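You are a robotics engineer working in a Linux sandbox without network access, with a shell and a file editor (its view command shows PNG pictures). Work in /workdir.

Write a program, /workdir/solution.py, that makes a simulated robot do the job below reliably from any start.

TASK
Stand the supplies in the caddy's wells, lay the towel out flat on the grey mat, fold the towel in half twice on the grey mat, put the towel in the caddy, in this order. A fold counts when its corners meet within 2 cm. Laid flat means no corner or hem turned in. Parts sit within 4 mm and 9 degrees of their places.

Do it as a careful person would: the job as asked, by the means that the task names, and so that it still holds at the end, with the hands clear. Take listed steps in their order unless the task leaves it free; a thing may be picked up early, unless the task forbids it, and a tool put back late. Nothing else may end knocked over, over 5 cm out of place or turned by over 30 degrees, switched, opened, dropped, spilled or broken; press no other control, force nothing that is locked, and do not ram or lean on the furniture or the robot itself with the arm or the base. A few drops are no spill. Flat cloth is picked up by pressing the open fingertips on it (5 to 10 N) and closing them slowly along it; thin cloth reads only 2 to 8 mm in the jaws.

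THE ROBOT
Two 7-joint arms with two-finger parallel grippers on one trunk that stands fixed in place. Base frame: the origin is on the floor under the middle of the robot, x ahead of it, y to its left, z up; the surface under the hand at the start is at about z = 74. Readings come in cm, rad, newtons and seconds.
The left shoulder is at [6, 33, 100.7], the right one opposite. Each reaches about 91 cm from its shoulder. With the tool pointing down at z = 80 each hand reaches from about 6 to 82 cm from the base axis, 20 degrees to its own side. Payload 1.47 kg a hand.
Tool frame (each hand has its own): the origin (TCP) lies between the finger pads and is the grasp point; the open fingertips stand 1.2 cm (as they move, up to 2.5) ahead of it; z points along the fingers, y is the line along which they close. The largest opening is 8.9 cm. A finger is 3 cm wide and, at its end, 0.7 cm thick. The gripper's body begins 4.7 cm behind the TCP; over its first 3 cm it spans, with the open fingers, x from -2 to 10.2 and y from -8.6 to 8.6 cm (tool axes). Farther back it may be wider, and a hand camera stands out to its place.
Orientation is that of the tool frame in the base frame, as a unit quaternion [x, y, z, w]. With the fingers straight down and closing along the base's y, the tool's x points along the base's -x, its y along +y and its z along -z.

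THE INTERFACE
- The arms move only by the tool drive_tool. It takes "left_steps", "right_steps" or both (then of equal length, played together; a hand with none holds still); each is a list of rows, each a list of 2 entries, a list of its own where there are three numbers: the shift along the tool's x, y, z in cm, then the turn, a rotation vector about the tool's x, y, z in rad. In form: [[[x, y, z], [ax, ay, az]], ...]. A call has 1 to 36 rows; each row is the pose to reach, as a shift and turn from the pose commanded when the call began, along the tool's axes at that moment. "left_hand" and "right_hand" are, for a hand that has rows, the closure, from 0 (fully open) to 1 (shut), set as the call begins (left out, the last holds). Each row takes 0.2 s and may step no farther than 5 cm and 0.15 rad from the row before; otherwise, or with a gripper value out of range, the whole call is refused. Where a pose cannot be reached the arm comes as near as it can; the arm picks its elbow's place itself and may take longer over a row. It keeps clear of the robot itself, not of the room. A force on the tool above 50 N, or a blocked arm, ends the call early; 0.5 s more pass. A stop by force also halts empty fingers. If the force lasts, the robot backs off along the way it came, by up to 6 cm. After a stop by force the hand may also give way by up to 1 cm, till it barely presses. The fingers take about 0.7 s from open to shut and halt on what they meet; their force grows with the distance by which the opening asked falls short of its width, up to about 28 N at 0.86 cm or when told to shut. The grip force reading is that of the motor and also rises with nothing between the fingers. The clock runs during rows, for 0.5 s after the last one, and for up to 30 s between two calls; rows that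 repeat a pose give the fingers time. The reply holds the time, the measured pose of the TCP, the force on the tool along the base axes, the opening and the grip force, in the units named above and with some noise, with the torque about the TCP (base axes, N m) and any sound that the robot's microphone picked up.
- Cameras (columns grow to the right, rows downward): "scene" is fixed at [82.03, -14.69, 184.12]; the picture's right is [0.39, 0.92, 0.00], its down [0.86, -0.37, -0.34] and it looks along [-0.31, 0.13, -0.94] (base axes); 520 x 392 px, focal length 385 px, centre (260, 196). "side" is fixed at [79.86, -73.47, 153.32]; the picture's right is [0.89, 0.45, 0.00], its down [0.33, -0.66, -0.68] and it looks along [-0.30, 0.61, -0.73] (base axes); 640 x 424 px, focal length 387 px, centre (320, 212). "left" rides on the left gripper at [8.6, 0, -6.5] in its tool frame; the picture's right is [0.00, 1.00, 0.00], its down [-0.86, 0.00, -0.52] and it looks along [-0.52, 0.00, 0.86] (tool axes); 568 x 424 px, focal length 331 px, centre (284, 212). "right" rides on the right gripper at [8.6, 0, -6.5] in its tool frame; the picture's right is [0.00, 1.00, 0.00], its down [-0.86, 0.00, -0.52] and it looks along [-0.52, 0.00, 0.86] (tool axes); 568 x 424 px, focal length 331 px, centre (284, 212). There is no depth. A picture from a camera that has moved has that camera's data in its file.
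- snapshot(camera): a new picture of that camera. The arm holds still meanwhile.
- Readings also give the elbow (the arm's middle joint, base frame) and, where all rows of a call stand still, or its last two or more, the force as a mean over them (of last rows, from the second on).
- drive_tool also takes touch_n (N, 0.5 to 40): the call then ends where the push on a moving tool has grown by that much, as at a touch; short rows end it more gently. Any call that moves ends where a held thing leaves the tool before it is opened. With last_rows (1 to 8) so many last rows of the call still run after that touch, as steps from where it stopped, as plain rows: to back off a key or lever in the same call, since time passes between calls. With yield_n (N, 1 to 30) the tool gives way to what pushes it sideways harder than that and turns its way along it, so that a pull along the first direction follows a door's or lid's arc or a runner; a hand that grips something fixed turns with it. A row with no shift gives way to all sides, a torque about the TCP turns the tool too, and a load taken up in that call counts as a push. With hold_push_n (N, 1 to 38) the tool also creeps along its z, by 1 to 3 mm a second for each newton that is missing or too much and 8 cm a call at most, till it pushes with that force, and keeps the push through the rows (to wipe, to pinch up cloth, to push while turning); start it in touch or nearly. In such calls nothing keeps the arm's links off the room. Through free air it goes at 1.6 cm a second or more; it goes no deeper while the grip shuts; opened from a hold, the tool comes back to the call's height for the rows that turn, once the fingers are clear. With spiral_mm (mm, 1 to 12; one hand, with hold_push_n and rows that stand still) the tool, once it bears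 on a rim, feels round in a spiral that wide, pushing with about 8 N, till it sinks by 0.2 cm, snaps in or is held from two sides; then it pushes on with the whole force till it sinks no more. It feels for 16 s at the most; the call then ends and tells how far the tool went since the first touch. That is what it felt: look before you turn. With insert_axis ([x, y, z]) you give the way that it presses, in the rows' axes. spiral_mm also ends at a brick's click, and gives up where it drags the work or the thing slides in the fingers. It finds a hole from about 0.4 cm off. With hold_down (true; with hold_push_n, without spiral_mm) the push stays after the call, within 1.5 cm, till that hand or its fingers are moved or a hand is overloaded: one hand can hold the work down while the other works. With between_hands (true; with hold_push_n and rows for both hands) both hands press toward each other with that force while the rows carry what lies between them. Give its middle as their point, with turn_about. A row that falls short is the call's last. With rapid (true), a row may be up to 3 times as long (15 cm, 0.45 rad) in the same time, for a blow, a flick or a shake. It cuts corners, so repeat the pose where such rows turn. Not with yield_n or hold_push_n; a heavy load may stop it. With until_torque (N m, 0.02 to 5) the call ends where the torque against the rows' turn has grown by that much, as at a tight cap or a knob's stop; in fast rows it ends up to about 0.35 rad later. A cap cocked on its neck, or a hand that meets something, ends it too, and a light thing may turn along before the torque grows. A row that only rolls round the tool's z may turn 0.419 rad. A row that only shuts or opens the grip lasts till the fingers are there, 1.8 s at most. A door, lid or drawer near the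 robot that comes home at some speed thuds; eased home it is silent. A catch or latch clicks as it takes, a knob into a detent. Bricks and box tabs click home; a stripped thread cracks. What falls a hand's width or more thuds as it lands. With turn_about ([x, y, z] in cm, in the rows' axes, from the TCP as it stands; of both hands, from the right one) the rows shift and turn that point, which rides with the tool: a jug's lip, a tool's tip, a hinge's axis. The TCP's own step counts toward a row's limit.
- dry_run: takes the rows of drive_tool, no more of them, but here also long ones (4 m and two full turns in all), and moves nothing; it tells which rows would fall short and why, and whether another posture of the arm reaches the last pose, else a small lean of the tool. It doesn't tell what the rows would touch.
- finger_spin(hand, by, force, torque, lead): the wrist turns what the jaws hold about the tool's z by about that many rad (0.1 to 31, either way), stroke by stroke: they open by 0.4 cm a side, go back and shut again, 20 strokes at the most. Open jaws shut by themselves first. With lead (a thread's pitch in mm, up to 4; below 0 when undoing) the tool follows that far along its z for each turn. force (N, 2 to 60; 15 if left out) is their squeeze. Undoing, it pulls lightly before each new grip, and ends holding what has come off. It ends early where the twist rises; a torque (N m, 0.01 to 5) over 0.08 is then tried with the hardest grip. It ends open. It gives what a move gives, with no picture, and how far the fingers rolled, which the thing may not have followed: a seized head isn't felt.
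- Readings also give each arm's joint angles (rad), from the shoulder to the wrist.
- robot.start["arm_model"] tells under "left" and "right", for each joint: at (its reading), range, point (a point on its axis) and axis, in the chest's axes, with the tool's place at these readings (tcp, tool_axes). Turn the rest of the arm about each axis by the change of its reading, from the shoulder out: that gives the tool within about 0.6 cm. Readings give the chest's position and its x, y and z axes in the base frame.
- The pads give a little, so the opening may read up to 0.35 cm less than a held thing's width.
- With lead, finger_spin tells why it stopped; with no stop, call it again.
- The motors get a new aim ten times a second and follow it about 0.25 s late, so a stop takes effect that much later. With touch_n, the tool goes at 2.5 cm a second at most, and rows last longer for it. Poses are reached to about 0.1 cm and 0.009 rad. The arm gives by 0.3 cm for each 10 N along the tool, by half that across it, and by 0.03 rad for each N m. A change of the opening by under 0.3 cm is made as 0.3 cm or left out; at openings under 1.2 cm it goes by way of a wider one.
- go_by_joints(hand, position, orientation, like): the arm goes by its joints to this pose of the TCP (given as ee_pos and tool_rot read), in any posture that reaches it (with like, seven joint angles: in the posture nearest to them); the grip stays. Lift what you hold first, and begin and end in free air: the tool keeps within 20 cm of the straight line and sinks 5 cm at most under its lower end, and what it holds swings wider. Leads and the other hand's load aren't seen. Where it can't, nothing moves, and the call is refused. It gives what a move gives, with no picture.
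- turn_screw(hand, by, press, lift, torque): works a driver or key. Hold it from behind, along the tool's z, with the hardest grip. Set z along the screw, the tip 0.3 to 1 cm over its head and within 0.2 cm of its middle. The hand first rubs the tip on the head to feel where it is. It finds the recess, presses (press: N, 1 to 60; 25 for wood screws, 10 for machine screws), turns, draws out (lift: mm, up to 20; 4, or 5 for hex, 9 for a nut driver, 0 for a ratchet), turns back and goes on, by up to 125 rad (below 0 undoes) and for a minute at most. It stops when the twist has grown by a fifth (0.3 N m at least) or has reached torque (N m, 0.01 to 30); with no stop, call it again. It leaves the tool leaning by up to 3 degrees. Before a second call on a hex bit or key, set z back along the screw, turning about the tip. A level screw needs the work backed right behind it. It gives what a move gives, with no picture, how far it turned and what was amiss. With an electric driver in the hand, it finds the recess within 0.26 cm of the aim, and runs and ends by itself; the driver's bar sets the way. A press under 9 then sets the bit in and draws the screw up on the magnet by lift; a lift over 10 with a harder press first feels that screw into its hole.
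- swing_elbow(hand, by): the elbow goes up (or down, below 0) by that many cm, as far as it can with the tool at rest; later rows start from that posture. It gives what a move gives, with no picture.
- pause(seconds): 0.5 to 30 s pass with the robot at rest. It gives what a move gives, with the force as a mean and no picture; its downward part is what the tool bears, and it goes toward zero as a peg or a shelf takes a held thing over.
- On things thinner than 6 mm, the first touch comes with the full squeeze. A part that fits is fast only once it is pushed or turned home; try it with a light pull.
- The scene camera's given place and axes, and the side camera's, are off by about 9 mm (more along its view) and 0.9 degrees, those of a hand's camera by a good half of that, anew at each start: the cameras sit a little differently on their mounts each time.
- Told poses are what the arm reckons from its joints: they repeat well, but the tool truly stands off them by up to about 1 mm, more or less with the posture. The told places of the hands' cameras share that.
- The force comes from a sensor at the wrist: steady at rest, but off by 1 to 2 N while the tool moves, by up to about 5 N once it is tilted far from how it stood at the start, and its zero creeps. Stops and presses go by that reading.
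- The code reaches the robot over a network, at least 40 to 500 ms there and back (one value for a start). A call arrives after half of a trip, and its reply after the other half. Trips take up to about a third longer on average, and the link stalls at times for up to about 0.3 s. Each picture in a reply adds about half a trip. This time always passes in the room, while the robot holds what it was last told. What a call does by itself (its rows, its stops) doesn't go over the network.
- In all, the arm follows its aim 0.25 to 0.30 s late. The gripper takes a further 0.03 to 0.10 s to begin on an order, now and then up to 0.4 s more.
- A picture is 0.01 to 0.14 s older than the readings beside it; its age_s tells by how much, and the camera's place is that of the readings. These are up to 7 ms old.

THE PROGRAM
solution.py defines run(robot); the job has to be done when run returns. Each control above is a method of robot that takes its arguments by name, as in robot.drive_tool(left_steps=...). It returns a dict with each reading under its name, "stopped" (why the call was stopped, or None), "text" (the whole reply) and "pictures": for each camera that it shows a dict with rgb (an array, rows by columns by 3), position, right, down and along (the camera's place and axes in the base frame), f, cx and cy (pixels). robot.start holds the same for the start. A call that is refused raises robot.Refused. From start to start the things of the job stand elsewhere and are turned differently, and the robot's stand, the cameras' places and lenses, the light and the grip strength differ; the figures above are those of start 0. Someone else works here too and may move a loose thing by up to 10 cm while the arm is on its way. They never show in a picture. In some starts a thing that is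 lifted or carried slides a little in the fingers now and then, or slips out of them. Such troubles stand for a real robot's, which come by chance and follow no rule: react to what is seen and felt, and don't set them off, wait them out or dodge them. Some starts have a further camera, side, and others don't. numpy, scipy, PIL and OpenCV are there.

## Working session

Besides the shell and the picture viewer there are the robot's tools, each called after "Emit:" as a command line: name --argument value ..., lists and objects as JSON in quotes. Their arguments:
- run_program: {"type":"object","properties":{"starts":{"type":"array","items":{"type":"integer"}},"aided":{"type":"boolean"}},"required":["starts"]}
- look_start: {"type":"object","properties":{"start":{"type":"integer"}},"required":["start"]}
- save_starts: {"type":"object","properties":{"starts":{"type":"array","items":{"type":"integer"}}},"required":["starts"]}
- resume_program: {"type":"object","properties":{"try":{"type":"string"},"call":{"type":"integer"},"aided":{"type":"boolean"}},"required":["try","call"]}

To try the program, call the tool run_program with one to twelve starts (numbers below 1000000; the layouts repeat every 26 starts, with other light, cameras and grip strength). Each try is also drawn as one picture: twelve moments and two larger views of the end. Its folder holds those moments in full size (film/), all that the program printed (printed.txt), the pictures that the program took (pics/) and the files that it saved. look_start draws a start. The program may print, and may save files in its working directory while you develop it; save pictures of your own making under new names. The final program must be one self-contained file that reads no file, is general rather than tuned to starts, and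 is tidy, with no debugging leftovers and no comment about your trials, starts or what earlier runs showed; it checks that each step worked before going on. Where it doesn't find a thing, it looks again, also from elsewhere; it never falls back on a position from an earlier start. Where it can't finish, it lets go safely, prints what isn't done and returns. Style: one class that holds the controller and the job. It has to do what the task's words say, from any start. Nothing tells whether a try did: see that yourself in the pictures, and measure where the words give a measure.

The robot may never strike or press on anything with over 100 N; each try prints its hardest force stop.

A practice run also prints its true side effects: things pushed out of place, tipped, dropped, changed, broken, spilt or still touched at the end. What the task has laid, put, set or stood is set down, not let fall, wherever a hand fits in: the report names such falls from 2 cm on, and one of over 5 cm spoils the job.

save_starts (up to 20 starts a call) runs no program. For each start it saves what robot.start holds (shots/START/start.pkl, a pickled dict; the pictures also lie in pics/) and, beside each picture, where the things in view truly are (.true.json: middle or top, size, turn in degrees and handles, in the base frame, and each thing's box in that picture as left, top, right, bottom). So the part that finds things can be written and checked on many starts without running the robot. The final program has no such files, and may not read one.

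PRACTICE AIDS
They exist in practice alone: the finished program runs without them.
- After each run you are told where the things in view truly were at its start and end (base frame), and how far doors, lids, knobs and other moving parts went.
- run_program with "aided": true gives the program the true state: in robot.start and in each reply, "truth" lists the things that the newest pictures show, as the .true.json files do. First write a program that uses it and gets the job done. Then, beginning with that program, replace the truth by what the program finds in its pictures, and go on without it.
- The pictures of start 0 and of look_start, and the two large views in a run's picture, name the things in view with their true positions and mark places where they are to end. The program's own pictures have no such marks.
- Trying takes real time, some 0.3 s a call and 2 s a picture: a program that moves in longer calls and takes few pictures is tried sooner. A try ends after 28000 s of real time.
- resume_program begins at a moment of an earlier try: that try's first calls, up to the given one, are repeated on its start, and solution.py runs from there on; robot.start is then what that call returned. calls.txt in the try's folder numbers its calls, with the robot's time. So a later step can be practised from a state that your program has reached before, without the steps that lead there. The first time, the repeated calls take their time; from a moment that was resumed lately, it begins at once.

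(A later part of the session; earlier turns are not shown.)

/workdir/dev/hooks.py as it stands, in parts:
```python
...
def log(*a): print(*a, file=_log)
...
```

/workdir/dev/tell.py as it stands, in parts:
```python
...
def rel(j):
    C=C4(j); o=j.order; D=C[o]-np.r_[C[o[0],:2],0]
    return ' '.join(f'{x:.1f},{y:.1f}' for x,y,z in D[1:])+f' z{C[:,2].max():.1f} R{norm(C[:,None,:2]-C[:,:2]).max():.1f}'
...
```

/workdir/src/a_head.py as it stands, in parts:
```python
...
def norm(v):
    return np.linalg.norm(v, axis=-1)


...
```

Emit:
run_program --starts '[0,3,7,9,10,11,5,6,15,25,103,129]' --aided true

```text
start 0: the program ran to its end; ended at 1001 s after 496 calls; force stops 0; side effects: pc towel is still touched; picture: runs/035_start0/film.png
truly, at the start (base frame, cm): receiver battery middle [64.0, 25.1, 76.8], turned 75.0 degrees; shaft oiler middle [28.4, 35.4, 78.1], turned 17.0 degrees; spares case middle [64.1, 32.2, 76.3], turned 20.0 degrees; grease pot middle [38.4, 31.7, 76.3], turned -125.0 degrees; cell tester middle [39.4, 38.0, 77.2], turned 135.0 degrees; towel middle [72.2, 8.9, 76.3], its own corners [[72.8, 16.6, 74.3], [65.0, 8.6, 74.4], [67.0, -4.0, 74.5], [77.6, 17.6, 76.1]], 23% lying open; grey mat top [49.0, -24.2, 74.0], turned 90.0 degrees; caddy top [39.5, 10.4, 74.4], turned 90.0 degrees; pond caddy middle [39.5, 13.8, 75.5], turned -90.0 degrees; knurled nut middle [33.5, 51.0, 74.9], turned -90.0 degrees; scrap tray middle [50.5, 51.0, 75.5], turned -90.0 degrees; chipped propeller middle [33.5, 58.0, 75.3], turned -90.0 degrees
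truly, at the end (base frame, cm): receiver battery middle [64.0, 25.1, 76.8], turned 75.0 degrees; shaft oiler middle [28.4, 35.4, 78.1], turned 17.0 degrees; spares case middle [64.1, 32.2, 76.3], turned 20.0 degrees; grease pot middle [38.4, 31.7, 76.3], turned -125.0 degrees; cell tester middle [39.4, 38.0, 77.2], turned 135.0 degrees; towel middle [73.8, -49.2, 102.3], its own corners [[80.7, -53.4, 92.6], [67.6, -46.5, 78.5], [69.5, -52.3, 98.5], [72.9, -51.0, 129.0]], 14% lying open; grey mat top [49.0, -24.2, 74.0], turned 90.0 degrees; caddy top [39.5, 10.4, 74.4], turned 90.0 degrees; chipped propeller middle [33.5, 58.0, 75.3], turned -90.0 degrees; knurled nut middle [33.5, 51.0, 74.9], turned -90.0 degrees; knurled nut middle [33.5, 65.0, 74.9], turned -90.0 degrees; spinner nut middle [33.5, 71.0, 75.2], turned -90.0 degrees
23n L h3 h1 S 100f t=188 [ 0.7 -1.6] 
 f1 -0.6,0.9 -0.5,1.3 ok o0.24 o0.59 | f2 -0.6,0.9 -0.7,1.0 -0.5,-0.7 z2.2 R1.7 ok 
R0 1.7 v1 1.8 2.2, v2 3.5 4.0, v0 4.5 5.0, DROP410 25n L L h4 h3 S 100n T 98f T 100f t=689 [0.9 0.1] 
 f1 -0.1,1.0 -0.5,1.3 ok o0.44 | f2 -0.2,1.0 -0.8,0.9 -0.5,-0.3 z2.0 R1.3 ok 
R0 1.3 v0 1.3 1.0, v1 1.7 2.8, v2 2.7 3.1, v0 3.6 4.2, DROP939 24n L TIME {}

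start 3: the program ran to its end; ended at 1002 s after 482 calls; force stops 0; side effects: none; picture: runs/035_start3/film.png
truly, at the start (base frame, cm): receiver battery middle [68.0, 26.0, 76.8], turned 37.0 degrees; shaft oiler middle [28.8, 32.8, 78.1], turned -5.0 degrees; spares case middle [60.2, 26.7, 76.3], turned 13.0 degrees; grease pot middle [34.9, 33.8, 76.3], turned 33.0 degrees; cell tester middle [55.5, 31.6, 77.2], turned -177.0 degrees; towel middle [73.0, 11.2, 76.3], its own corners [[76.7, 17.7, 74.3], [66.3, 13.9, 74.4], [63.4, 1.2, 74.5], [81.3, 17.3, 76.4]], 23% lying open; grey mat top [49.0, -24.2, 74.0], turned 90.0 degrees; caddy top [39.5, 10.4, 74.4], turned 90.0 degrees; pond caddy middle [39.5, 13.8, 75.5], turned -90.0 degrees; knurled nut middle [33.5, 51.0, 74.9], turned -90.0 degrees; scrap tray middle [50.5, 51.0, 75.5], turned -90.0 degrees
truly, at the end (base frame, cm): receiver battery middle [68.0, 26.0, 76.8], turned 37.0 degrees; shaft oiler middle [28.8, 32.8, 78.1], turned -5.0 degrees; spares case middle [60.2, 26.7, 76.3], turned 13.0 degrees; grease pot middle [34.9, 33.8, 76.3], turned 33.0 degrees; cell tester middle [55.5, 31.6, 77.2], turned -177.0 degrees; towel middle [50.2, -18.2, 75.7], its own corners [[58.3, -8.9, 75.9], [59.7, -10.8, 75.3], [57.0, -9.6, 74.7], [57.9, -8.9, 75.4]], 25% lying open; grey mat top [49.0, -24.2, 74.0], turned 90.0 degrees; caddy top [39.5, 10.4, 74.4], turned 90.0 degrees; pond caddy middle [39.5, 13.8, 75.5], turned -90.0 degrees; teal t-shirt middle [47.6, -58.2, 76.6], its own corners (two of the hem, then the upper outer ends) [[42.5, -68.5, 74.2], [40.8, -51.2, 74.7], [46.5, -54.1, 74.1], [47.2, -62.8, 74.1]], the middle of its top edge [48.9, -51.3, 75.1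], 22% lying open
23n L h3 h1 S 85n T 100f t=252 [0.9 0.5] 
 f1 -0.5,0.7 0.4,0.9 ok o0.51 | f2 -0.4,0.8 0.3,0.7 -0.3,0.2 z2.4 R0.9 ok 
R0 0.9 v0 1.3 1.3, v1 1.6 2.3, v2 1.9 2.4, v0 2.6 3.3, v1 2.9 3.5, v2 3.1 3.7, v0 3.6 4.1, DROP647 24n L L h4 h4 A 100f t=822 [ 0.9 -0.8] 
 f1 -0.2,1.4 0.4,1.4 ok o0.45 | f2 -0.1,1.4 -0.3,1.3 -0.4,0.1 z2.1 R1.4 ok | f2 -0.1,1.3 -0.3,1.3 -0.4,0.0 z2.1 R1.3 ok slid -0.1,1.3 -0.3,1.3 -0.4,0.0 z2.1 R1.3 
R0 1.3 v0 1.9 2.5, TIME {}

start 7: the program ran to its end; ended at 1003 s after 510 calls; force stops 0; side effects: none; picture: runs/035_start7/film.png
truly, at the start (base frame, cm): receiver battery middle [57.0, 22.2, 76.8], turned -72.0 degrees; shaft oiler middle [34.0, 35.7, 78.1], turned -135.0 degrees; spares case middle [58.0, 32.8, 76.3], turned 22.0 degrees; grease pot middle [43.8, 34.8, 76.3], turned -130.0 degrees; cell tester middle [67.5, 32.3, 77.2], turned -138.0 degrees; towel middle [63.7, 4.8, 76.4], its own corners [[64.8, 12.0, 74.3], [56.4, 5.0, 74.4], [58.0, -8.3, 74.3], [69.1, 13.3, 77.1]], 24% lying open; grey mat top [49.0, -24.2, 74.0], turned 90.0 degrees; caddy top [39.5, 10.4, 74.4], turned 90.0 degrees; pond caddy middle [39.5, 13.8, 75.5], turned -90.0 degrees; knurled nut middle [33.5, 51.0, 74.9], turned -90.0 degrees; scrap tray middle [50.5, 51.0, 75.5], turned -90.0 degrees; chipped propeller middle [33.5, 58.0, 75.3], turned -90.0 degrees
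truly, at the end (base frame, cm): receiver battery middle [57.0, 22.2, 76.8], turned -72.0 degrees; shaft oiler middle [34.0, 35.7, 78.1], turned -135.0 degrees; spares case middle [58.0, 32.8, 76.3], turned 22.0 degrees; grease pot middle [43.8, 34.8, 76.3], turned -130.0 degrees; cell tester middle [67.5, 32.3, 77.2], turned -138.0 degrees; towel middle [57.0, -23.8, 74.6], its own corners [[62.8, -43.2, 75.2], [63.3, -44.4, 74.7], [66.4, -5.5, 74.3], [66.1, -4.7, 75.3]], 51% lying open; grey mat top [49.0, -24.2, 74.0], turned 90.0 degrees; caddy top [39.5, 10.4, 74.4], turned 90.0 degrees; chipped propeller middle [33.5, 58.0, 75.3], turned -90.0 degrees; knurled nut middle [33.5, 51.0, 74.9], turned -90.0 degrees; knurled nut middle [33.5, 65.0, 74.9], turned -90.0 degrees; spinner nut middle [33.5, 71.0, 75.2], turned -90.0 degrees
24n L h5 h2 S 82n T 100f t=230 [ 1.5 -0.2] 
 f1 -0.9,0.8 0.0,1.5 ok o0.28 o0.52 | f2 -0.8,0.8 0.0,0.7 0.2,-0.5 z2.1 R1.6 BAD DROP309 27n L L L DROP417 42n L h2 h4 S 100f t=530 [1.2 0.9] 
 f1 0.3,0.0 -0.2,1.1 ok o0.44 | f2 0.2,0.0 -0.2,0.3 -0.1,-1.1 z2.0 R1.4 ok 
R0 1.4 v1 1.7 1.8, v2 1.5 1.7, LOOSE v0 2.7 3.6, v1 4.0 5.0, DROP792 24n L L h1 h1 A 98f t=962 [ 2.8 -0. ] 
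 f1 -0.3,0.8 -0.5,1.2 ok TIME {}

start 9: the program ran to its end; ended at 1001 s after 470 calls; force stops 0; side effects: pc towel is still touched; picture: runs/035_start9/film.png
truly, at the start (base frame, cm): receiver battery middle [52.9, 34.2, 76.8], turned 76.0 degrees; shaft oiler middle [32.2, 34.0, 78.1], turned -173.0 degrees; spares case middle [65.9, 34.5, 76.3], turned 146.0 degrees; grease pot middle [43.2, 35.3, 76.3], turned -96.0 degrees; cell tester middle [65.8, 25.4, 77.2], turned -43.0 degrees; towel middle [63.2, 8.2, 76.3], its own corners [[65.1, 15.5, 74.3], [56.0, 9.0, 74.4], [57.0, -4.5, 74.4], [69.4, 16.1, 76.4]], 23% lying open; grey mat top [49.0, -24.2, 74.0], turned 90.0 degrees; caddy top [39.5, 10.4, 74.4], turned 90.0 degrees; pond caddy middle [39.5, 13.8, 75.5], turned -90.0 degrees; knurled nut middle [33.5, 51.0, 74.9], turned -90.0 degrees; scrap tray middle [50.5, 51.0, 75.5], turned -90.0 degrees
truly, at the end (base frame, cm): receiver battery middle [52.9, 34.2, 76.8], turned 76.0 degrees; shaft oiler middle [32.2, 34.0, 78.1], turned -173.0 degrees; spares case middle [65.9, 34.5, 76.3], turned 146.0 degrees; grease pot middle [43.2, 35.3, 76.3], turned -96.0 degrees; cell tester middle [65.8, 25.4, 77.2], turned -43.0 degrees; towel middle [49.4, -21.2, 78.9], its own corners [[54.6, -13.1, 84.5], [54.9, -14.0, 84.8], [55.0, -13.8, 81.9], [54.3, -13.5, 81.9]], 18% lying open; grey mat top [49.0, -24.2, 74.0], turned 90.0 degrees; caddy top [39.5, 10.4, 74.4], turned 90.0 degrees; pond caddy middle [39.5, 13.8, 75.5], turned -90.0 degrees; teal t-shirt middle [47.6, -58.2, 76.6], its own corners (two of the hem, then the upper outer ends) [[42.5, -68.5, 74.2], [40.8, -51.2, 74.7], [46.5, -54.1, 74.1], [47.2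, -62.8, 74.1]], the middle of its top edge [48.9, -51.3, 75.1], 22% lying open
23n L h6 h1 S 83n T 100f t=255 [ 1.1 -1.1] 
 f1 -0.5,0.5 -0.2,1.3 ok o0.48 | f2 -0.5,0.6 -0.6,0.2 -0.4,-0.6 z2.1 R1.2 ok 
R0 1.2 v0 0.7 1.0, v1 1.4 2.0, v2 2.0 2.3, v0 2.0 2.4, v1 2.1 2.6, v2 2.8 3.3, v0 3.8 4.3, DROP664 26n L! DROP693 22n L L h7 h1 S 100f t=855 [ 0.9 -1. ] 
 f1 -0.6,0.9 -0.1,1.1 ok o0.48 | f2 -0.6,0.8 -0.5,0.6 -0.1,-0.7 z2.2 R1.6 ok 
R0 1.6 v1 1.6 1.8, TIME {}

start 10: the program ran to its end; ended at 1000 s after 479 calls; force stops 0; side effects: pc towel is still touched; picture: runs/035_start10/film.png
truly, at the start (base frame, cm): receiver battery middle [35.4, 32.8, 76.8], turned -148.0 degrees; shaft oiler middle [25.8, 31.6, 78.1], turned -174.0 degrees; spares case middle [45.1, 36.0, 76.3], turned 6.0 degrees; grease pot middle [74.2, 25.5, 76.3], turned 61.0 degrees; cell tester middle [62.0, 33.9, 77.2], turned 144.0 degrees; towel middle [66.1, 9.0, 76.3], its own corners [[70.4, 15.5, 74.3], [59.7, 12.0, 74.4], [56.1, -0.6, 74.4], [73.6, 14.8, 77.0]], 23% lying open; grey mat top [49.0, -24.2, 74.0], turned 90.0 degrees; caddy top [39.5, 10.4, 74.4], turned 90.0 degrees; pond caddy middle [39.5, 13.8, 75.5], turned -90.0 degrees; knurled nut middle [33.5, 51.0, 74.9], turned -90.0 degrees; scrap tray middle [50.5, 51.0, 75.5], turned -90.0 degrees
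truly, at the end (base frame, cm): receiver battery middle [35.4, 32.8, 76.8], turned -148.0 degrees; shaft oiler middle [25.8, 31.6, 78.1], turned -174.0 degrees; spares case middle [45.1, 36.0, 76.3], turned 6.0 degrees; grease pot middle [74.2, 25.5, 76.3], turned 61.0 degrees; cell tester middle [62.0, 33.9, 77.2], turned 144.0 degrees; towel middle [51.1, -20.6, 75.7], its own corners [[59.3, -11.6, 75.3], [61.1, -13.0, 74.4], [58.6, -13.6, 74.2], [58.9, -12.8, 74.5]], 24% lying open; grey mat top [49.0, -24.2, 74.0], turned 90.0 degrees; caddy top [39.5, 10.4, 74.4], turned 90.0 degrees; pond caddy middle [39.5, 13.8, 75.5], turned -90.0 degrees; teal t-shirt middle [47.6, -58.2, 76.6], its own corners (two of the hem, then the upper outer ends) [[42.4, -68.5, 74.2], [40.8, -51.2, 74.7], [46.5, -54.1, 74.1], [47.2, -62.8, 74.1]], the middle of its top edge [48.9, -51.3, 75.0], 22% lying open
23n L h5 h2 S 82n T 100f t=257 [ 0.8 -0. ] 
 f1 0.4,0.8 0.2,1.3 ok o0.45 | f2 0.5,0.8 0.3,1.0 0.3,-0.2 z2.1 R1.2 ok 
R0 1.2 v1 1.9 2.3, v2 2.3 2.2, v0 2.0 3.3, v1 2.2 3.5, v2 2.3 4.2, DROP567 25n L! DROP596 21n L L h8 h6 A 99f t=772 [ 1.5 -1.3] 
 f1 -0.2,0.8 0.1,1.6 ok o0.32 o0.66 | f2 -0.2,0.8 -0.4,0.8 0.5,-0.1 z1.7 R1.3 ok 
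R0 1.3 v2 1.7 2.0, v0 2.3 2.6, TIME {}

start 11: the program ran to its end; ended at 1005 s after 505 calls; force stops 0; side effects: none; picture: runs/035_start11/film.png
truly, at the start (base frame, cm): receiver battery middle [28.7, 32.4, 76.8], turned -151.0 degrees; shaft oiler middle [44.0, 32.4, 78.1], turned -6.0 degrees; spares case middle [51.1, 34.5, 76.3], turned 65.0 degrees; grease pot middle [57.3, 28.2, 76.3], turned 110.0 degrees; cell tester middle [73.2, 22.6, 77.2], turned -67.0 degrees; towel middle [64.8, 9.7, 76.3], its own corners [[63.2, 17.3, 74.3], [57.4, 7.7, 74.4], [63.5, -4.5, 74.4], [69.1, 20.0, 76.6]], 23% lying open; grey mat top [49.0, -24.2, 74.0], turned 90.0 degrees; caddy top [39.5, 10.4, 74.4], turned 90.0 degrees; pond caddy middle [39.5, 13.8, 75.5], turned -90.0 degrees; knurled nut middle [33.5, 51.0, 74.9], turned -90.0 degrees; scrap tray middle [50.5, 51.0, 75.5], turned -90.0 degrees; chipped propeller middle [33.5, 58.0, 75.3], turned -90.0 degrees
truly, at the end (base frame, cm): receiver battery middle [28.7, 32.4, 76.8], turned -151.0 degrees; shaft oiler middle [44.0, 32.4, 78.1], turned -6.0 degrees; spares case middle [51.1, 34.5, 76.3], turned 65.0 degrees; grease pot middle [57.3, 28.2, 76.3], turned 110.0 degrees; cell tester middle [73.2, 22.6, 77.2], turned -67.0 degrees; towel middle [39.6, -20.2, 75.6], its own corners [[48.4, -29.5, 74.3], [50.1, -27.7, 75.0], [46.1, -27.2, 74.3], [46.6, -28.6, 74.3]], 25% lying open; grey mat top [49.0, -24.2, 74.0], turned 90.0 degrees; caddy top [39.5, 10.4, 74.4], turned 90.0 degrees; teal t-shirt middle [47.6, -58.3, 76.6], its own corners (two of the hem, then the upper outer ends) [[42.4, -68.5, 74.2], [40.8, -51.2, 74.7], [46.5, -54.2, 74.1], [47.2, -62.8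, 74.1]], the middle of its top edge [48.9, -51.3, 75.1], 22% lying open; chipped propeller middle [33.5, 58.0, 75.3], turned -90.0 degrees; knurled nut middle [33.5, 51.0, 74.9], turned -90.0 degrees; knurled nut middle [33.5, 65.0, 74.9], turned -90.0 degrees; spinner nut middle [33.5, 71.0, 75.2], turned -90.0 degrees
23n L h1 h8 A 100f t=200 [1.3 1.3] 
 f1 0.7,0.5 -0.2,1.3 ok o0.4 | f2 0.6,0.6 0.1,1.0 0.5,-0.8 z2.0 R1.8 ok 
R0 1.8 LOOSE v0 1.3 1.6, v1 1.9 2.6, LOOSE v2 3.7 4.0, v0 4.8 5.6, DROP483 25n L L L h2 h2 DROP634 38n L h5 h2 DROP722 41n L h4 h1 S 100f t=843 [ 1.2 -0.1] 
 f1 0.2,0.9 0.3,0.8 ok o0.43 | f2 0.2,1.0 0.1,0.8 -0.7,-0.3 z2.3 R1.6 ok 
R0 1.6 v1 5.0 5.3, DROP962 25n L TIME {}

start 5: the program ran to its end; ended at 1003 s after 533 calls; force stops 0; side effects: none; picture: runs/035_start5/film.png
truly, at the start (base frame, cm): receiver battery middle [66.0, 37.4, 76.8], turned -122.0 degrees; shaft oiler middle [55.4, 36.6, 78.1], turned -3.0 degrees; spares case middle [75.8, 36.1, 76.3], turned -61.0 degrees; grease pot middle [38.9, 42.7, 76.3], turned -134.0 degrees; cell tester middle [58.3, 46.6, 77.2], turned -137.0 degrees; towel middle [66.3, 13.8, 76.4], its own corners [[70.7, 19.5, 74.3], [59.7, 17.2, 74.4], [55.3, 4.7, 74.6], [74.3, 19.0, 75.9]], 23% lying open; grey mat top [49.0, -14.2, 74.0], turned 90.0 degrees; caddy top [39.5, 20.4, 74.4], turned 90.0 degrees; pond caddy middle [39.5, 23.8, 75.5], turned -90.0 degrees; knurled nut middle [33.5, 61.0, 74.9], turned -90.0 degrees; scrap tray middle [50.5, 61.0, 75.5], turned -90.0 degrees
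truly, at the end (base frame, cm): receiver battery middle [66.0, 37.4, 76.8], turned -122.0 degrees; shaft oiler middle [55.4, 36.6, 78.1], turned -3.0 degrees; spares case middle [75.8, 36.1, 76.3], turned -61.0 degrees; grease pot middle [38.9, 42.7, 76.3], turned -134.0 degrees; cell tester middle [58.3, 46.6, 77.2], turned -137.0 degrees; towel middle [38.1, -8.7, 75.8], its own corners [[39.1, -21.6, 74.3], [40.6, -17.2, 75.2], [48.2, -15.6, 74.3], [49.7, -16.6, 74.3]], 30% lying open; grey mat top [49.0, -14.2, 74.0], turned 90.0 degrees; caddy top [39.5, 20.4, 74.4], turned 90.0 degrees; teal t-shirt middle [47.6, -48.2, 76.6], its own corners (two of the hem, then the upper outer ends) [[42.5, -58.5, 74.2], [40.8, -41.2, 74.7], [46.5, -44.1, 74.1], [47.2, -52.8, 74.1]], the middle of its top edge [48.9, -41.3, 75.1], 22% lying open; knurled nut middle [33.5, 61.0, 74.9], turned -90.0 degrees; pond caddy middle [39.5, 23.8, 75.5], turned -90.0 degrees
23n L h5 h1 S 98n T 99f t=245 [ 0.9 -0.2] 
 f1 -0.4,0.5 0.5,1.3 ok o0.48 | f2 -0.3,0.6 0.2,0.4 -0.1,-0.7 z2.0 R1.3 ok 
R0 1.3 v2 1.4 2.3, v0 1.7 2.5, v1 2.2 3.8, v2 2.8 4.4, DROP488 25n L L h1 h6 A 100f t=667 [ 2. -1.] 
 f1 -0.2,0.9 0.8,1.2 ok o0.48 | f2 -0.1,1.0 -0.4,0.4 -1.1,0.4 z2.0 R1.2 ok 
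R0 1.2 v2 1.2 1.3, v0 1.3 1.8, v1 1.9 2.7, v2 3.3 4.0, v0 4.6 5.2, DROP947 24n L TIME {}

start 6: the program ran to its end; ended at 1005 s after 519 calls; force stops 0; side effects: none; picture: runs/035_start6/film.png
truly, at the start (base frame, cm): receiver battery middle [61.1, 63.7, 76.8], turned 93.0 degrees; shaft oiler middle [29.2, 62.3, 78.1], turned 75.0 degrees; spares case middle [67.1, 55.6, 76.3], turned 89.0 degrees; grease pot middle [47.3, 63.9, 76.3], turned 146.0 degrees; cell tester middle [24.2, 64.7, 77.2], turned 109.0 degrees; towel middle [64.2, 38.4, 76.3], its own corners [[65.7, 46.1, 74.3], [57.0, 38.9, 74.4], [58.0, 26.4, 74.4], [70.5, 46.6, 76.8]], 23% lying open; grey mat top [49.0, 5.8, 74.0], turned 90.0 degrees; caddy top [39.5, 40.4, 74.4], turned 90.0 degrees; teal t-shirt middle [47.6, -28.2, 76.6], its own corners (two of the hem, then the upper outer ends) [[42.5, -38.5, 74.2], [40.8, -21.2, 74.7], [46.5, -24.1, 74.1], [47.2, -32.8, 74.1]], the middle of its top edge [48.9, -21.3, 75.1], 22% lying open; knurled nut middle [33.5, 81.0, 74.9], turned -90.0 degrees; chipped propeller middle [33.5, 88.0, 75.3], turned -90.0 degrees
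truly, at the end (base frame, cm): receiver battery middle [61.1, 63.7, 76.8], turned 93.0 degrees; shaft oiler middle [29.2, 62.3, 78.1], turned 75.0 degrees; spares case middle [67.1, 55.6, 76.3], turned 89.0 degrees; grease pot middle [47.3, 63.9, 76.3], turned 146.0 degrees; cell tester middle [24.2, 64.7, 77.2], turned 109.0 degrees; towel middle [54.5, 7.2, 74.6], its own corners [[61.2, 26.9, 74.3], [62.0, 26.8, 74.9], [62.5, -11.6, 75.4], [62.6, -12.5, 74.7]], 52% lying open; grey mat top [49.0, 5.8, 74.0], turned 90.0 degrees; caddy top [39.5, 40.4, 74.4], turned 90.0 degrees; pond caddy middle [39.5, 43.8, 75.5], turned -90.0 degrees; folded teal t-shirt middle [45.0, -54.7, 77.1], turned -89.0 degrees; teal t-shirt middle [47.6, -28.2, 76.6], its own corners (two of the hem, then the upper outer ends) [[42.5, -38.5, 74.2], [40.8, -21.2, 74.7], [46.5, -24.1, 74.1], [47.2, -32.8, 74.1]], the middle of its top edge [48.9, -21.3, 75.1], 22% lying open
23n L h1 h2 S 58n L h1 h3 A 100f T 100f t=339 [1. 0.] 
 f1 -0.1,0.4 0.3,0.4 ok o0.45 | f2 -0.1,0.3 -0.1,0.2 -0.4,-0.7 z2.1 R1.0 ok 
R0 1.0 v2 1.2 1.5, v0 1.3 1.5, v1 1.6 1.7, v2 1.4 1.8, v0 2.5 2.7, v1 2.6 2.9, v2 3.7 3.9, v0 3.8 6.4, DROP741 25n L L L h1 h2 S 100f T 99f t=969 [ 0.4 -1. ] TIME {}

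start 15: the program ran to its end; ended at 1005 s after 472 calls; force stops 0; side effects: pc towel is still touched; picture: runs/035_start15/film.png
truly, at the start (base frame, cm): receiver battery middle [73.6, 24.5, 76.8], turned 15.0 degrees; shaft oiler middle [37.3, 31.5, 78.1], turned -100.0 degrees; spares case middle [61.7, 32.2, 76.3], turned 126.0 degrees; grease pot middle [48.7, 35.5, 76.3], turned 180.0 degrees; cell tester middle [43.5, 35.9, 77.2], turned -74.0 degrees; towel middle [70.0, 11.4, 76.4], its own corners [[72.2, 18.8, 74.3], [62.9, 12.5, 74.4], [62.3, -0.3, 74.6], [77.1, 19.3, 76.9]], 23% lying open; grey mat top [49.0, -24.2, 74.0], turned 90.0 degrees; caddy top [39.5, 10.4, 74.4], turned 90.0 degrees; scrap tray middle [50.5, 51.0, 75.5], turned -90.0 degrees; pond caddy middle [39.5, 13.8, 75.5], turned -90.0 degrees; knurled nut middle [33.5, 51.0, 74.9], turned -90.0 degrees; chipped propeller middle [33.5, 58.0, 75.3], turned -90.0 degrees
truly, at the end (base frame, cm): receiver battery middle [73.6, 24.5, 76.8], turned 15.0 degrees; shaft oiler middle [37.3, 31.5, 78.1], turned -100.0 degrees; spares case middle [61.7, 32.2, 76.3], turned 126.0 degrees; grease pot middle [48.7, 35.5, 76.3], turned 180.0 degrees; cell tester middle [43.5, 35.9, 77.2], turned -74.0 degrees; towel middle [50.5, -20.8, 75.7], its own corners [[58.4, -11.6, 74.8], [58.9, -13.2, 75.7], [58.4, -13.3, 74.2], [58.8, -12.7, 74.6]], 24% lying open; grey mat top [49.0, -24.2, 74.0], turned 90.0 degrees; caddy top [39.5, 10.4, 74.4], turned 90.0 degrees; pond caddy middle [39.5, 13.8, 75.5], turned -90.0 degrees; chipped propeller middle [33.5, 58.0, 75.3], turned -90.0 degrees; knurled nut middle [33.5, 51.0, 74.9], turned -90.0 degrees; knurled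 nut middle [33.5, 65.0, 74.9], turned -90.0 degrees; spinner nut middle [33.5, 71.0, 75.2], turned -90.0 degrees; teal t-shirt middle [47.6, -58.2, 76.6], its own corners (two of the hem, then the upper outer ends) [[42.5, -68.5, 74.2], [40.8, -51.2, 74.7], [46.5, -54.1, 74.1], [47.2, -62.8, 74.1]], the middle of its top edge [48.9, -51.3, 75.1], 22% lying open
23n L h6 h2 S 84n T 100f t=256 [ 1.  -0.2] 
 f1 0.0,1.1 0.0,1.3 ok o0.36 | f2 0.1,1.1 -0.6,0.7 -0.4,-0.1 z2.1 R1.3 ok 
R0 1.3 v1 1.6 1.7, v2 2.3 2.2, v0 2.3 2.4, v1 2.3 2.6, v2 3.3 3.5, v0 3.8 4.1, DROP607 25n L! DROP635 24n L L L DROP752 44n L h2 h1 S 100f t=876 [3.1 0.5] 
 f1 -0.7,0.8 -0.3,1.1 ok o0.28 o0.64 | f2 -0.6,0.7 -1.0,1.2 -0.6,-0.5 z2.0 R1.7 ok 
R0 1.7 TIME {}

start 25: the program ran to its end; ended at 1001 s after 502 calls; force stops 0; side effects: pc towel is still touched; picture: runs/035_start25/film.png
truly, at the start (base frame, cm): receiver battery middle [48.6, 0.6, 76.8], turned 14.0 degrees; shaft oiler middle [37.5, 3.7, 78.1], turned -2.0 degrees; spares case middle [66.7, -1.1, 76.3], turned 2.0 degrees; grease pot middle [79.6, -7.2, 76.3], turned -75.0 degrees; cell tester middle [33.1, -1.5, 77.2], turned -175.0 degrees; towel middle [73.2, -25.7, 76.4], its own corners [[74.4, -18.1, 74.3], [66.1, -25.5, 74.4], [66.8, -38.0, 74.5], [79.1, -17.0, 76.7]], 23% lying open; grey mat top [54.0, -59.2, 74.0], turned 90.0 degrees; caddy top [44.5, -24.6, 74.4], turned 90.0 degrees; propeller nozzle middle [41.5, 49.0, 75.8], turned -90.0 degrees; spinner nut middle [38.5, 36.0, 75.2], turned -90.0 degrees; knurled nut middle [38.5, 30.0, 74.9], turned -90.0 degrees; pond caddy middle [44.5, -21.2, 75.5], turned -90.0 degrees; chipped propeller middle [38.5, 23.0, 75.3], turned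 -90.0 degrees
truly, at the end (base frame, cm): receiver battery middle [48.6, 0.6, 76.8], turned 14.0 degrees; shaft oiler middle [37.5, 3.7, 78.1], turned -2.0 degrees; spares case middle [66.7, -1.1, 76.3], turned 2.0 degrees; grease pot middle [79.6, -7.2, 76.3], turned -75.0 degrees; cell tester middle [33.1, -1.5, 77.2], turned -175.0 degrees; towel middle [48.5, -55.1, 78.4], its own corners [[54.3, -48.3, 83.3], [54.7, -48.3, 83.8], [54.0, -49.7, 81.0], [54.4, -49.3, 81.4]], 17% lying open; grey mat top [54.0, -59.2, 74.0], turned 90.0 degrees; caddy top [44.2, -23.8, 74.4], turned 88.0 degrees; pond caddy middle [44.3, -20.4, 75.5], turned -92.0 degrees; propeller nozzle middle [41.5, 49.0, 75.8], turned -90.0 degrees; teal t-shirt middle [52.6, -93.2, 76.5], its own corners (two of the hem, then the upper outer ends) [[47.5, -103.5, 74.2], [45.8, -86.2, 74.7], [51.5, -89.1, 74.1], [52.3, -97.8, 74.1]], the middle of its top edge [54.0, -86.3, 75.1], 22% lying open; spinner nut middle [38.5, 36.0, 75.2], turned -90.0 degrees
23n L h5 h1 S 83n T! DROP226 25n L h1 h13 S 88n T 99f T 99f t=484 [-0.   0.8] DROP522 53n L L h1 h8 S 91n T 99f T 100f t=806 [0.7 0.6] 
 f1 0.3,0.5 0.0,1.2 ok o0.6 | f2 0.3,0.5 -0.2,0.4 0.1,-0.8 z2.0 R1.3 ok | f2 0.4,0.4 -0.1,0.3 0.2,-0.9 z2.0 R1.3 ok | f2 0.3,0.5 -0.2,0.3 0.1,-0.9 z2.0 R1.4 ok slid 0.3,0.5 -0.2,0.3 0.1,-0.9 z2.0 R1.4 
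R0 1.4 v1 0.4 0.7, v2 2.9 2.8, TIME {'short': 2}

start 103: the program ran to its end; ended at 1002 s after 423 calls; force stops 0; side effects: pc towel is still touched; picture: runs/035_start103/film.png
truly, at the start (base frame, cm): receiver battery middle [48.6, 0.6, 76.8], turned 14.0 degrees; shaft oiler middle [37.5, 3.7, 78.1], turned -2.0 degrees; spares case middle [66.7, -1.1, 76.3], turned 2.0 degrees; grease pot middle [79.6, -7.2, 76.3], turned -75.0 degrees; cell tester middle [33.1, -1.5, 77.2], turned -175.0 degrees; towel middle [73.2, -25.7, 76.4], its own corners [[74.4, -18.1, 74.3], [66.1, -25.5, 74.4], [66.8, -38.0, 74.5], [79.1, -17.0, 76.7]], 23% lying open; grey mat top [54.0, -59.2, 74.0], turned 90.0 degrees; caddy top [44.5, -24.6, 74.4], turned 90.0 degrees; scrap tray middle [55.5, 16.0, 75.5], turned -90.0 degrees; knurled nut middle [38.5, 16.0, 74.9], turned -90.0 degrees; chipped propeller middle [38.5, 23.0, 75.3], turned -90.0 degrees; pond caddy middle [44.5, -21.2, 75.5], turned -90.0 degrees; knurled nut middle [38.5, 30.0, 74.9], turned -90.0 degrees
truly, at the end (base frame, cm): receiver battery middle [48.6, 0.6, 76.8], turned 14.0 degrees; shaft oiler middle [37.5, 3.7, 78.1], turned -2.0 degrees; spares case middle [66.7, -1.1, 76.3], turned 2.0 degrees; grease pot middle [79.6, -7.2, 76.3], turned -75.0 degrees; cell tester middle [33.1, -1.5, 77.2], turned -175.0 degrees; towel middle [71.6, -83.5, 100.8], its own corners [[69.0, -87.4, 99.4], [69.1, -82.5, 126.3], [69.9, -93.5, 89.5], [71.9, -79.8, 76.5]], 15% lying open; grey mat top [54.0, -59.2, 74.0], turned 90.0 degrees; caddy top [44.4, -24.4, 74.4], turned 90.0 degrees; propeller nozzle middle [41.5, 49.0, 75.8], turned -90.0 degrees; spinner nut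 middle [38.5, 36.0, 75.2], turned -90.0 degrees
23n L h2 h4 S 67n L L L c!l DROP345 54n L h2 h1 S 99n T 95n A 89n T 82n L h1 h3 S 39n L h2 h5 DROP903 57n L L TIME {'short': 3}

start 129: the program ran to its end; ended at 1001 s after 447 calls; force stops 0; side effects: pc towel is still touched; picture: runs/035_start129/film.png
truly, at the start (base frame, cm): receiver battery middle [48.6, 0.6, 76.8], turned 14.0 degrees; shaft oiler middle [37.5, 3.7, 78.1], turned -2.0 degrees; spares case middle [66.7, -1.1, 76.3], turned 2.0 degrees; grease pot middle [79.6, -7.2, 76.3], turned -75.0 degrees; cell tester middle [33.1, -1.5, 77.2], turned -175.0 degrees; towel middle [73.2, -25.7, 76.4], its own corners [[74.4, -18.1, 74.3], [66.1, -25.5, 74.4], [66.8, -38.0, 74.5], [79.1, -17.0, 76.7]], 23% lying open; grey mat top [54.0, -59.2, 74.0], turned 90.0 degrees; caddy top [44.5, -24.6, 74.4], turned 90.0 degrees; knurled nut middle [38.5, 16.0, 74.9], turned -90.0 degrees; scrap tray middle [55.5, 16.0, 75.5], turned -90.0 degrees; chipped propeller middle [38.5, 23.0, 75.3], turned -90.0 degrees; pond caddy middle [44.5, -21.2, 75.5], turned -90.0 degrees; knurled nut middle [38.5, 30.0, 74.9], turned -90.0 degrees; spinner nut middle [38.5, 36.0, 75.2], turned -90.0 degrees
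truly, at the end (base frame, cm): receiver battery middle [48.6, 0.6, 76.8], turned 14.0 degrees; shaft oiler middle [37.5, 3.7, 78.1], turned -2.0 degrees; spares case middle [66.7, -1.1, 76.3], turned 2.0 degrees; grease pot middle [79.6, -7.2, 76.3], turned -75.0 degrees; cell tester middle [33.1, -1.5, 77.2], turned -175.0 degrees; towel middle [50.2, -54.7, 77.3], its own corners [[57.3, -47.3, 79.1], [58.4, -47.3, 79.3], [57.6, -46.2, 81.0], [57.8, -47.4, 81.8]], 18% lying open; grey mat top [54.0, -59.2, 74.0], turned 90.0 degrees; caddy top [44.5, -24.6, 74.4], turned 90.0 degrees; pond caddy middle [44.5, -21.2, 75.5], turned -90.0 degrees; propeller nozzle middle [41.5, 49.0, 75.8], turned -90.0 degrees; teal t-shirt middle [52.6, -93.2, 76.6], its own corners (two of the hem, then the upper outer ends) [[47.5, -103.5, 74.2], [45.8, -86.2, 74.7], [51.5, -89.1, 74.1], [52.3, -97.8, 74.1]], the middle of its top edge [54.0, -86.2, 75.1], 22% lying open; spinner nut middle [38.5, 36.0, 75.2], turned -90.0 degrees
23n L h2 h1 S 68n L h6 h2 S 82n T 100n A 100f T 93n A 72n L h5 h1 S 83n T 99f t=799 [-1.2 -0.2] 
 f1 2.1,-0.6 -0.1,1.1 ok o0.43 | f2 2.2,-0.6 1.3,-0.4 1.5,-1.8 z2.6 R2.3 ok | f2 2.1,-0.6 1.3,-0.5 1.5,-2.0 z2.6 R2.5 ok | f2 2.2,-0.6 1.3,-0.5 1.5,-2.1 z2.6 R2.6 ok slid 2.2,-0.6 1.3,-0.5 1.5,-2.1 z2.6 R2.6 
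R0 2.6 v0 1.6 1.8, TIME {}
```

```bash
cd /workdir && python3 - <<'E'
import glob,re,numpy as np
np.set_printoptions(precision=2,suppress=True,linewidth=200)
D=[]
for d in sorted(glob.glob('runs/035_*')):
    for l in open(d+'/log.txt'):
        if l.startswith('CYCLE'):
            v=int(l.split()[1]); S=np.array([eval(x) for x in re.findall(r'\[.*?\]',l)]).reshape(3,4,3); D.append((d,v,S))
R=lambda C: np.linalg.norm(C[:,None,:2]-C[:,:2],axis=-1).max()
for v in range(3):
    X=np.array([S for d,u,S in D if u==v and R(S[0])<2.7]); rel=X[...,:2]-X[...,:2].mean(2,keepdims=True)
    inc=rel[:,1]-rel[:,0]
    print('v',v,len(X),'dR',np.mean([R(S[1])-R(S[0]) for S in X]).round(2),np.median([R(S[1])-R(S[0]) for S in X]).round(2),'mean inc',np.median(inc,0).ravel(),'sd',inc.std(0).ravel(),'pos',X[:,1].mean((0,1)),'z',X[:,1,:,2].mean(0))
    inc=rel[:,2]-rel[:,1]; print('    pat inc',np.median(inc,0).ravel())
for d,v,S in D:
    if R(S[0])<1.85: print(d[9:],v,*[(s[:,:2]-s[0,:2])[1:].ravel().round(1) for s in S],S[1,:,2].round(1))
E
```

```text
v 0 16 dR 0.01 0.01 mean inc [-0.15  0.03 -0.21  0.01  0.1  -0.06  0.48 -0.02] sd [0.4  0.33 0.25 0.13 0.27 0.18 0.3  0.26] pos [ 9.17 -7.3   1.16] z [0.42 0.74 1.39 2.08]
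    pat inc [-0.05  0.23  0.06  0.14  0.04 -0.01 -0.06 -0.33]
v 1 17 dR 0.29 0.12 mean inc [-0.1   0.23 -0.3  -0.1  -0.03 -0.1   0.28  0.02] sd [0.69 0.85 0.41 0.28 0.34 0.33 0.37 0.42] pos [ 8.78 -7.02  0.87] z [0.34 0.57 1.   1.56]
    pat inc [-0.1   0.3   0.1   0.13  0.07  0.   -0.06 -0.37]
v 2 16 dR 0.4 0.17 mean inc [-0.3  -0.11 -0.24 -0.08  0.23  0.1   0.42 -0.02] sd [0.52 0.55 0.36 0.18 0.27 0.25 0.41 0.41] pos [ 8.22 -6.68  0.77] z [0.3  0.54 0.83 1.41]
    pat inc [-0.16  0.22  0.01  0.1   0.11 -0.   -0.04 -0.34]
start0 1 [ 0.9  0.6  1.   0.6 -0.7  0.5] [ 0.2 -0.8  1.7 -0.7  0.5 -0.7] [ 0.4 -1.1  2.1 -0.8  0.4 -1.5] [0.3 0.7 0.6 1.9]
start0 0 [ 1.   0.1  1.   0.7 -0.3  0.5] [1.3 0.3 1.1 0.7 0.2 0.2] [ 0.4 -0.9  0.5 -0.3 -0.3 -0.7] [0.3 0.8 1.5 2.7]
start0 1 [ 0.4 -0.9  0.5 -0.3 -0.3 -0.7] [ 0.  -1.7  0.3 -1.5  0.1 -1.6] [ 0.2 -2.7  0.3 -2.5 -0.4 -2.8] [0.3 0.3 1.  1.9]
start10 1 [ 0.8 -0.5  1.  -0.3 -0.2 -0.3] [ 1.1  0.4  1.8  0.6  0.2 -0.5] [ 1.5  0.5  1.9  0.2  0.2 -1.4] [0.3 0.3 1.  1.5]
start10 2 [ 0.8  0.2  0.8  0.4 -0.1 -0.5] [ 0.8  0.   1.5 -0.1  0.2 -1.2] [ 0.9  0.   1.7  0.   0.4 -1.5] [0.3 0.7 1.1 1. ]
start11 0 [ 0.6 -0.6  1.  -0.1 -0.8 -0.5] [ 0.4 -1.   0.6 -0.9 -0.  -1.3] [ 0.4 -1.3  0.5 -1.3  0.1 -1.6] [0.3 0.7 2.3 2.8]
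start11 1 [ 0.4 -1.3  0.5 -1.3  0.1 -1.6] [ 0.2 -1.7  0.7 -1.6  0.5 -1.8] [ 0.6 -2.1  1.  -2.1  1.  -2.4] [0.3 0.3 0.8 1.4]
start11 1 [ 1.  -0.2  0.8 -0.1 -0.3  0.7] [-2.7 -4.  -2.6 -4.3 -2.7 -4. ] [-1.6 -4.3 -1.6 -4.7 -2.  -4.9] [0.3 0.3 0.9 1.5]
start15 1 [ 1.1 -0.2  0.7  0.6 -0.1  0.4] [1.4 0.1 1.4 0.8 0.6 0.5] [1.5 0.  1.5 0.7 0.6 0.2] [0.4 0.6 1.6 2.1]
start15 2 [1.5 0.  1.5 0.7 0.6 0.2] [ 1.4  0.1  2.1  0.9  1.5 -0.2] [ 1.5 -0.   2.1  0.6  1.2 -0.9] [0.3 0.5 0.9 1.2]
start25 1 [ 0.5 -0.3  0.3  0.2 -0.9 -0.1] [ 0.1 -0.1  0.4  0.1  0.3  0.1] [ 0.3 -0.2  0.5 -0.2  0.  -0.7] [0.3 0.8 1.4 2. ]
start25 2 [ 0.3 -0.2  0.5 -0.2  0.  -0.7] [1.8 0.8 2.1 1.  2.7 1. ] [2.  0.9 2.5 0.9 2.8 0.4] [0.3 0.3 1.  1.4]
start3 0 [ 0.8  0.4  0.7 -0.3  0.2  0.3] [ 0.2  0.3  1.2 -0.5  0.8 -0.4] [ 0.3 -0.1  1.  -0.8  0.6 -1.1] [0.3 0.8 2.2 3. ]
start3 1 [ 0.3 -0.1  1.  -0.8  0.6 -1.1] [-0.7 -0.7  0.3 -1.5  0.4 -1.5] [-0.6 -0.9  0.2 -2.3  0.4 -2.3] [0.3 0.3 0.5 1.2]
start3 0 [1.3 0.  1.3 0.2 0.  0.4] [1.6 0.  1.9 0.2 1.  0.5] [2.  0.3 2.4 0.5 1.  0.1] [0.8 1.  1.5 2.6]
start5 2 [ 0.6  0.3  0.4 -0.2 -0.7  0.1] [-0.4 -0.1  0.9  0.1 -0.5 -0.1] [-0.1 -0.6  1.6 -0.5 -0.5 -1.4] [0.3 0.8 0.6 2. ]
start5 2 [1.  0.1 0.4 0.4 0.4 1.1] [-0.2 -1.2  0.4 -0.9  0.6 -0.4] [-0.3 -1.3  0.6 -1.   0.8 -0.6] [0.3 0.8 1.3 1.9]
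start5 0 [-0.3 -1.3  0.6 -1.   0.8 -0.6] [-0.1 -1.1  1.  -0.9  0.9 -0.8] [ 0.2 -1.2  1.3 -1.   1.5 -1. ] [0.4 0.8 1.6 2.3]
start5 1 [ 0.2 -1.2  1.3 -1.   1.5 -1. ] [ 0.4 -0.8  1.6 -0.5  1.9 -0.2] [ 0.5 -1.2  2.1 -1.   2.5 -0.9] [0.3 0.7 0.6 1.2]
start6 2 [ 0.3  0.1  0.2  0.1 -0.7  0.4] [ 0.2 -0.1  1.  -0.  -0.2  0.2] [ 0.2 -0.4  1.3 -0.3 -0.1 -0.7] [0.3 0.8 1.2 2.1]
start6 0 [ 0.2 -0.4  1.3 -0.3 -0.1 -0.7] [ 0.1 -0.6  1.2 -0.5  0.3 -0.4] [-0.  -0.7  1.3 -0.8  0.3 -1. ] [0.3 0.8 1.4 2. ]
start6 1 [-0.  -0.7  1.3 -0.8  0.3 -1. ] [ 0.2 -0.4  1.5 -0.5  0.9 -0.4] [ 0.  -0.6  1.4 -0.9  0.5 -1.1] [0.3 0.8 1.3 2.4]
start6 2 [ 0.  -0.6  1.4 -0.9  0.5 -1.1] [ 0.  -0.4  1.4 -0.2  1.2 -0.2] [ 0.2 -0.6  1.7 -0.7  1.5 -0.6] [0.3 0.8 1.1 2.3]
start6 0 [ 0.2 -0.6  1.7 -0.7  1.5 -0.6] [ 0.5 -0.3  2.4 -0.2  2.5 -0.1] [ 0.7 -0.5  2.6 -0.7  2.4 -0.7] [0.3 0.8 0.6 1.5]
start7 1 [ 0.  -0.2  0.3  0.2 -1.1  0.1] [-1.4 -0.9 -0.5 -0.3 -0.3 -0.3] [-1.3 -1.1 -1.1 -1.2 -1.3 -1.2] [0.4 0.8 0.9 2.3]
start7 2 [-1.3 -1.1 -1.1 -1.2 -1.3 -1.2] [-0.2 -0.3  0.9 -0.3  1.2 -0.8] [ 0.  -0.6  0.  -1.4  0.  -1.7] [0.3 0.8 1.1 2.7]
start7 0 [ 0.  -0.6  0.  -1.4  0.  -1.7] [ 0.7 -1.   0.3 -2.   1.1 -2.5] [ 0.3 -2.1  0.  -3.5  0.5 -3.6] [0.3 0.5 0.8 2.4]
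start9 0 [ 0.6  0.5  0.2  0.6 -0.6  0.4] [-0.5 -0.1 -0.7 -0.1 -0.5 -0.1] [-0.5 -0.2 -0.5 -0.2 -0.6 -0.8] [0.6 1.  1.6 2.2]
start9 1 [-0.5 -0.2 -0.5 -0.2 -0.6 -0.8] [ 0.8  1.1  0.8  1.   0.7 -0. ] [ 1.4  1.4  1.2  1.1  1.1 -0.4] [0.4 0.6 1.5 1.6]
start9 1 [ 0.8  0.6  0.6  0.5 -0.7  0.1] [1.2 1.1 1.2 0.8 0.6 0.5] [1.4 1.1 1.3 0.7 0.6 0.1] [0.6 0.7 1.8 2.4]
```

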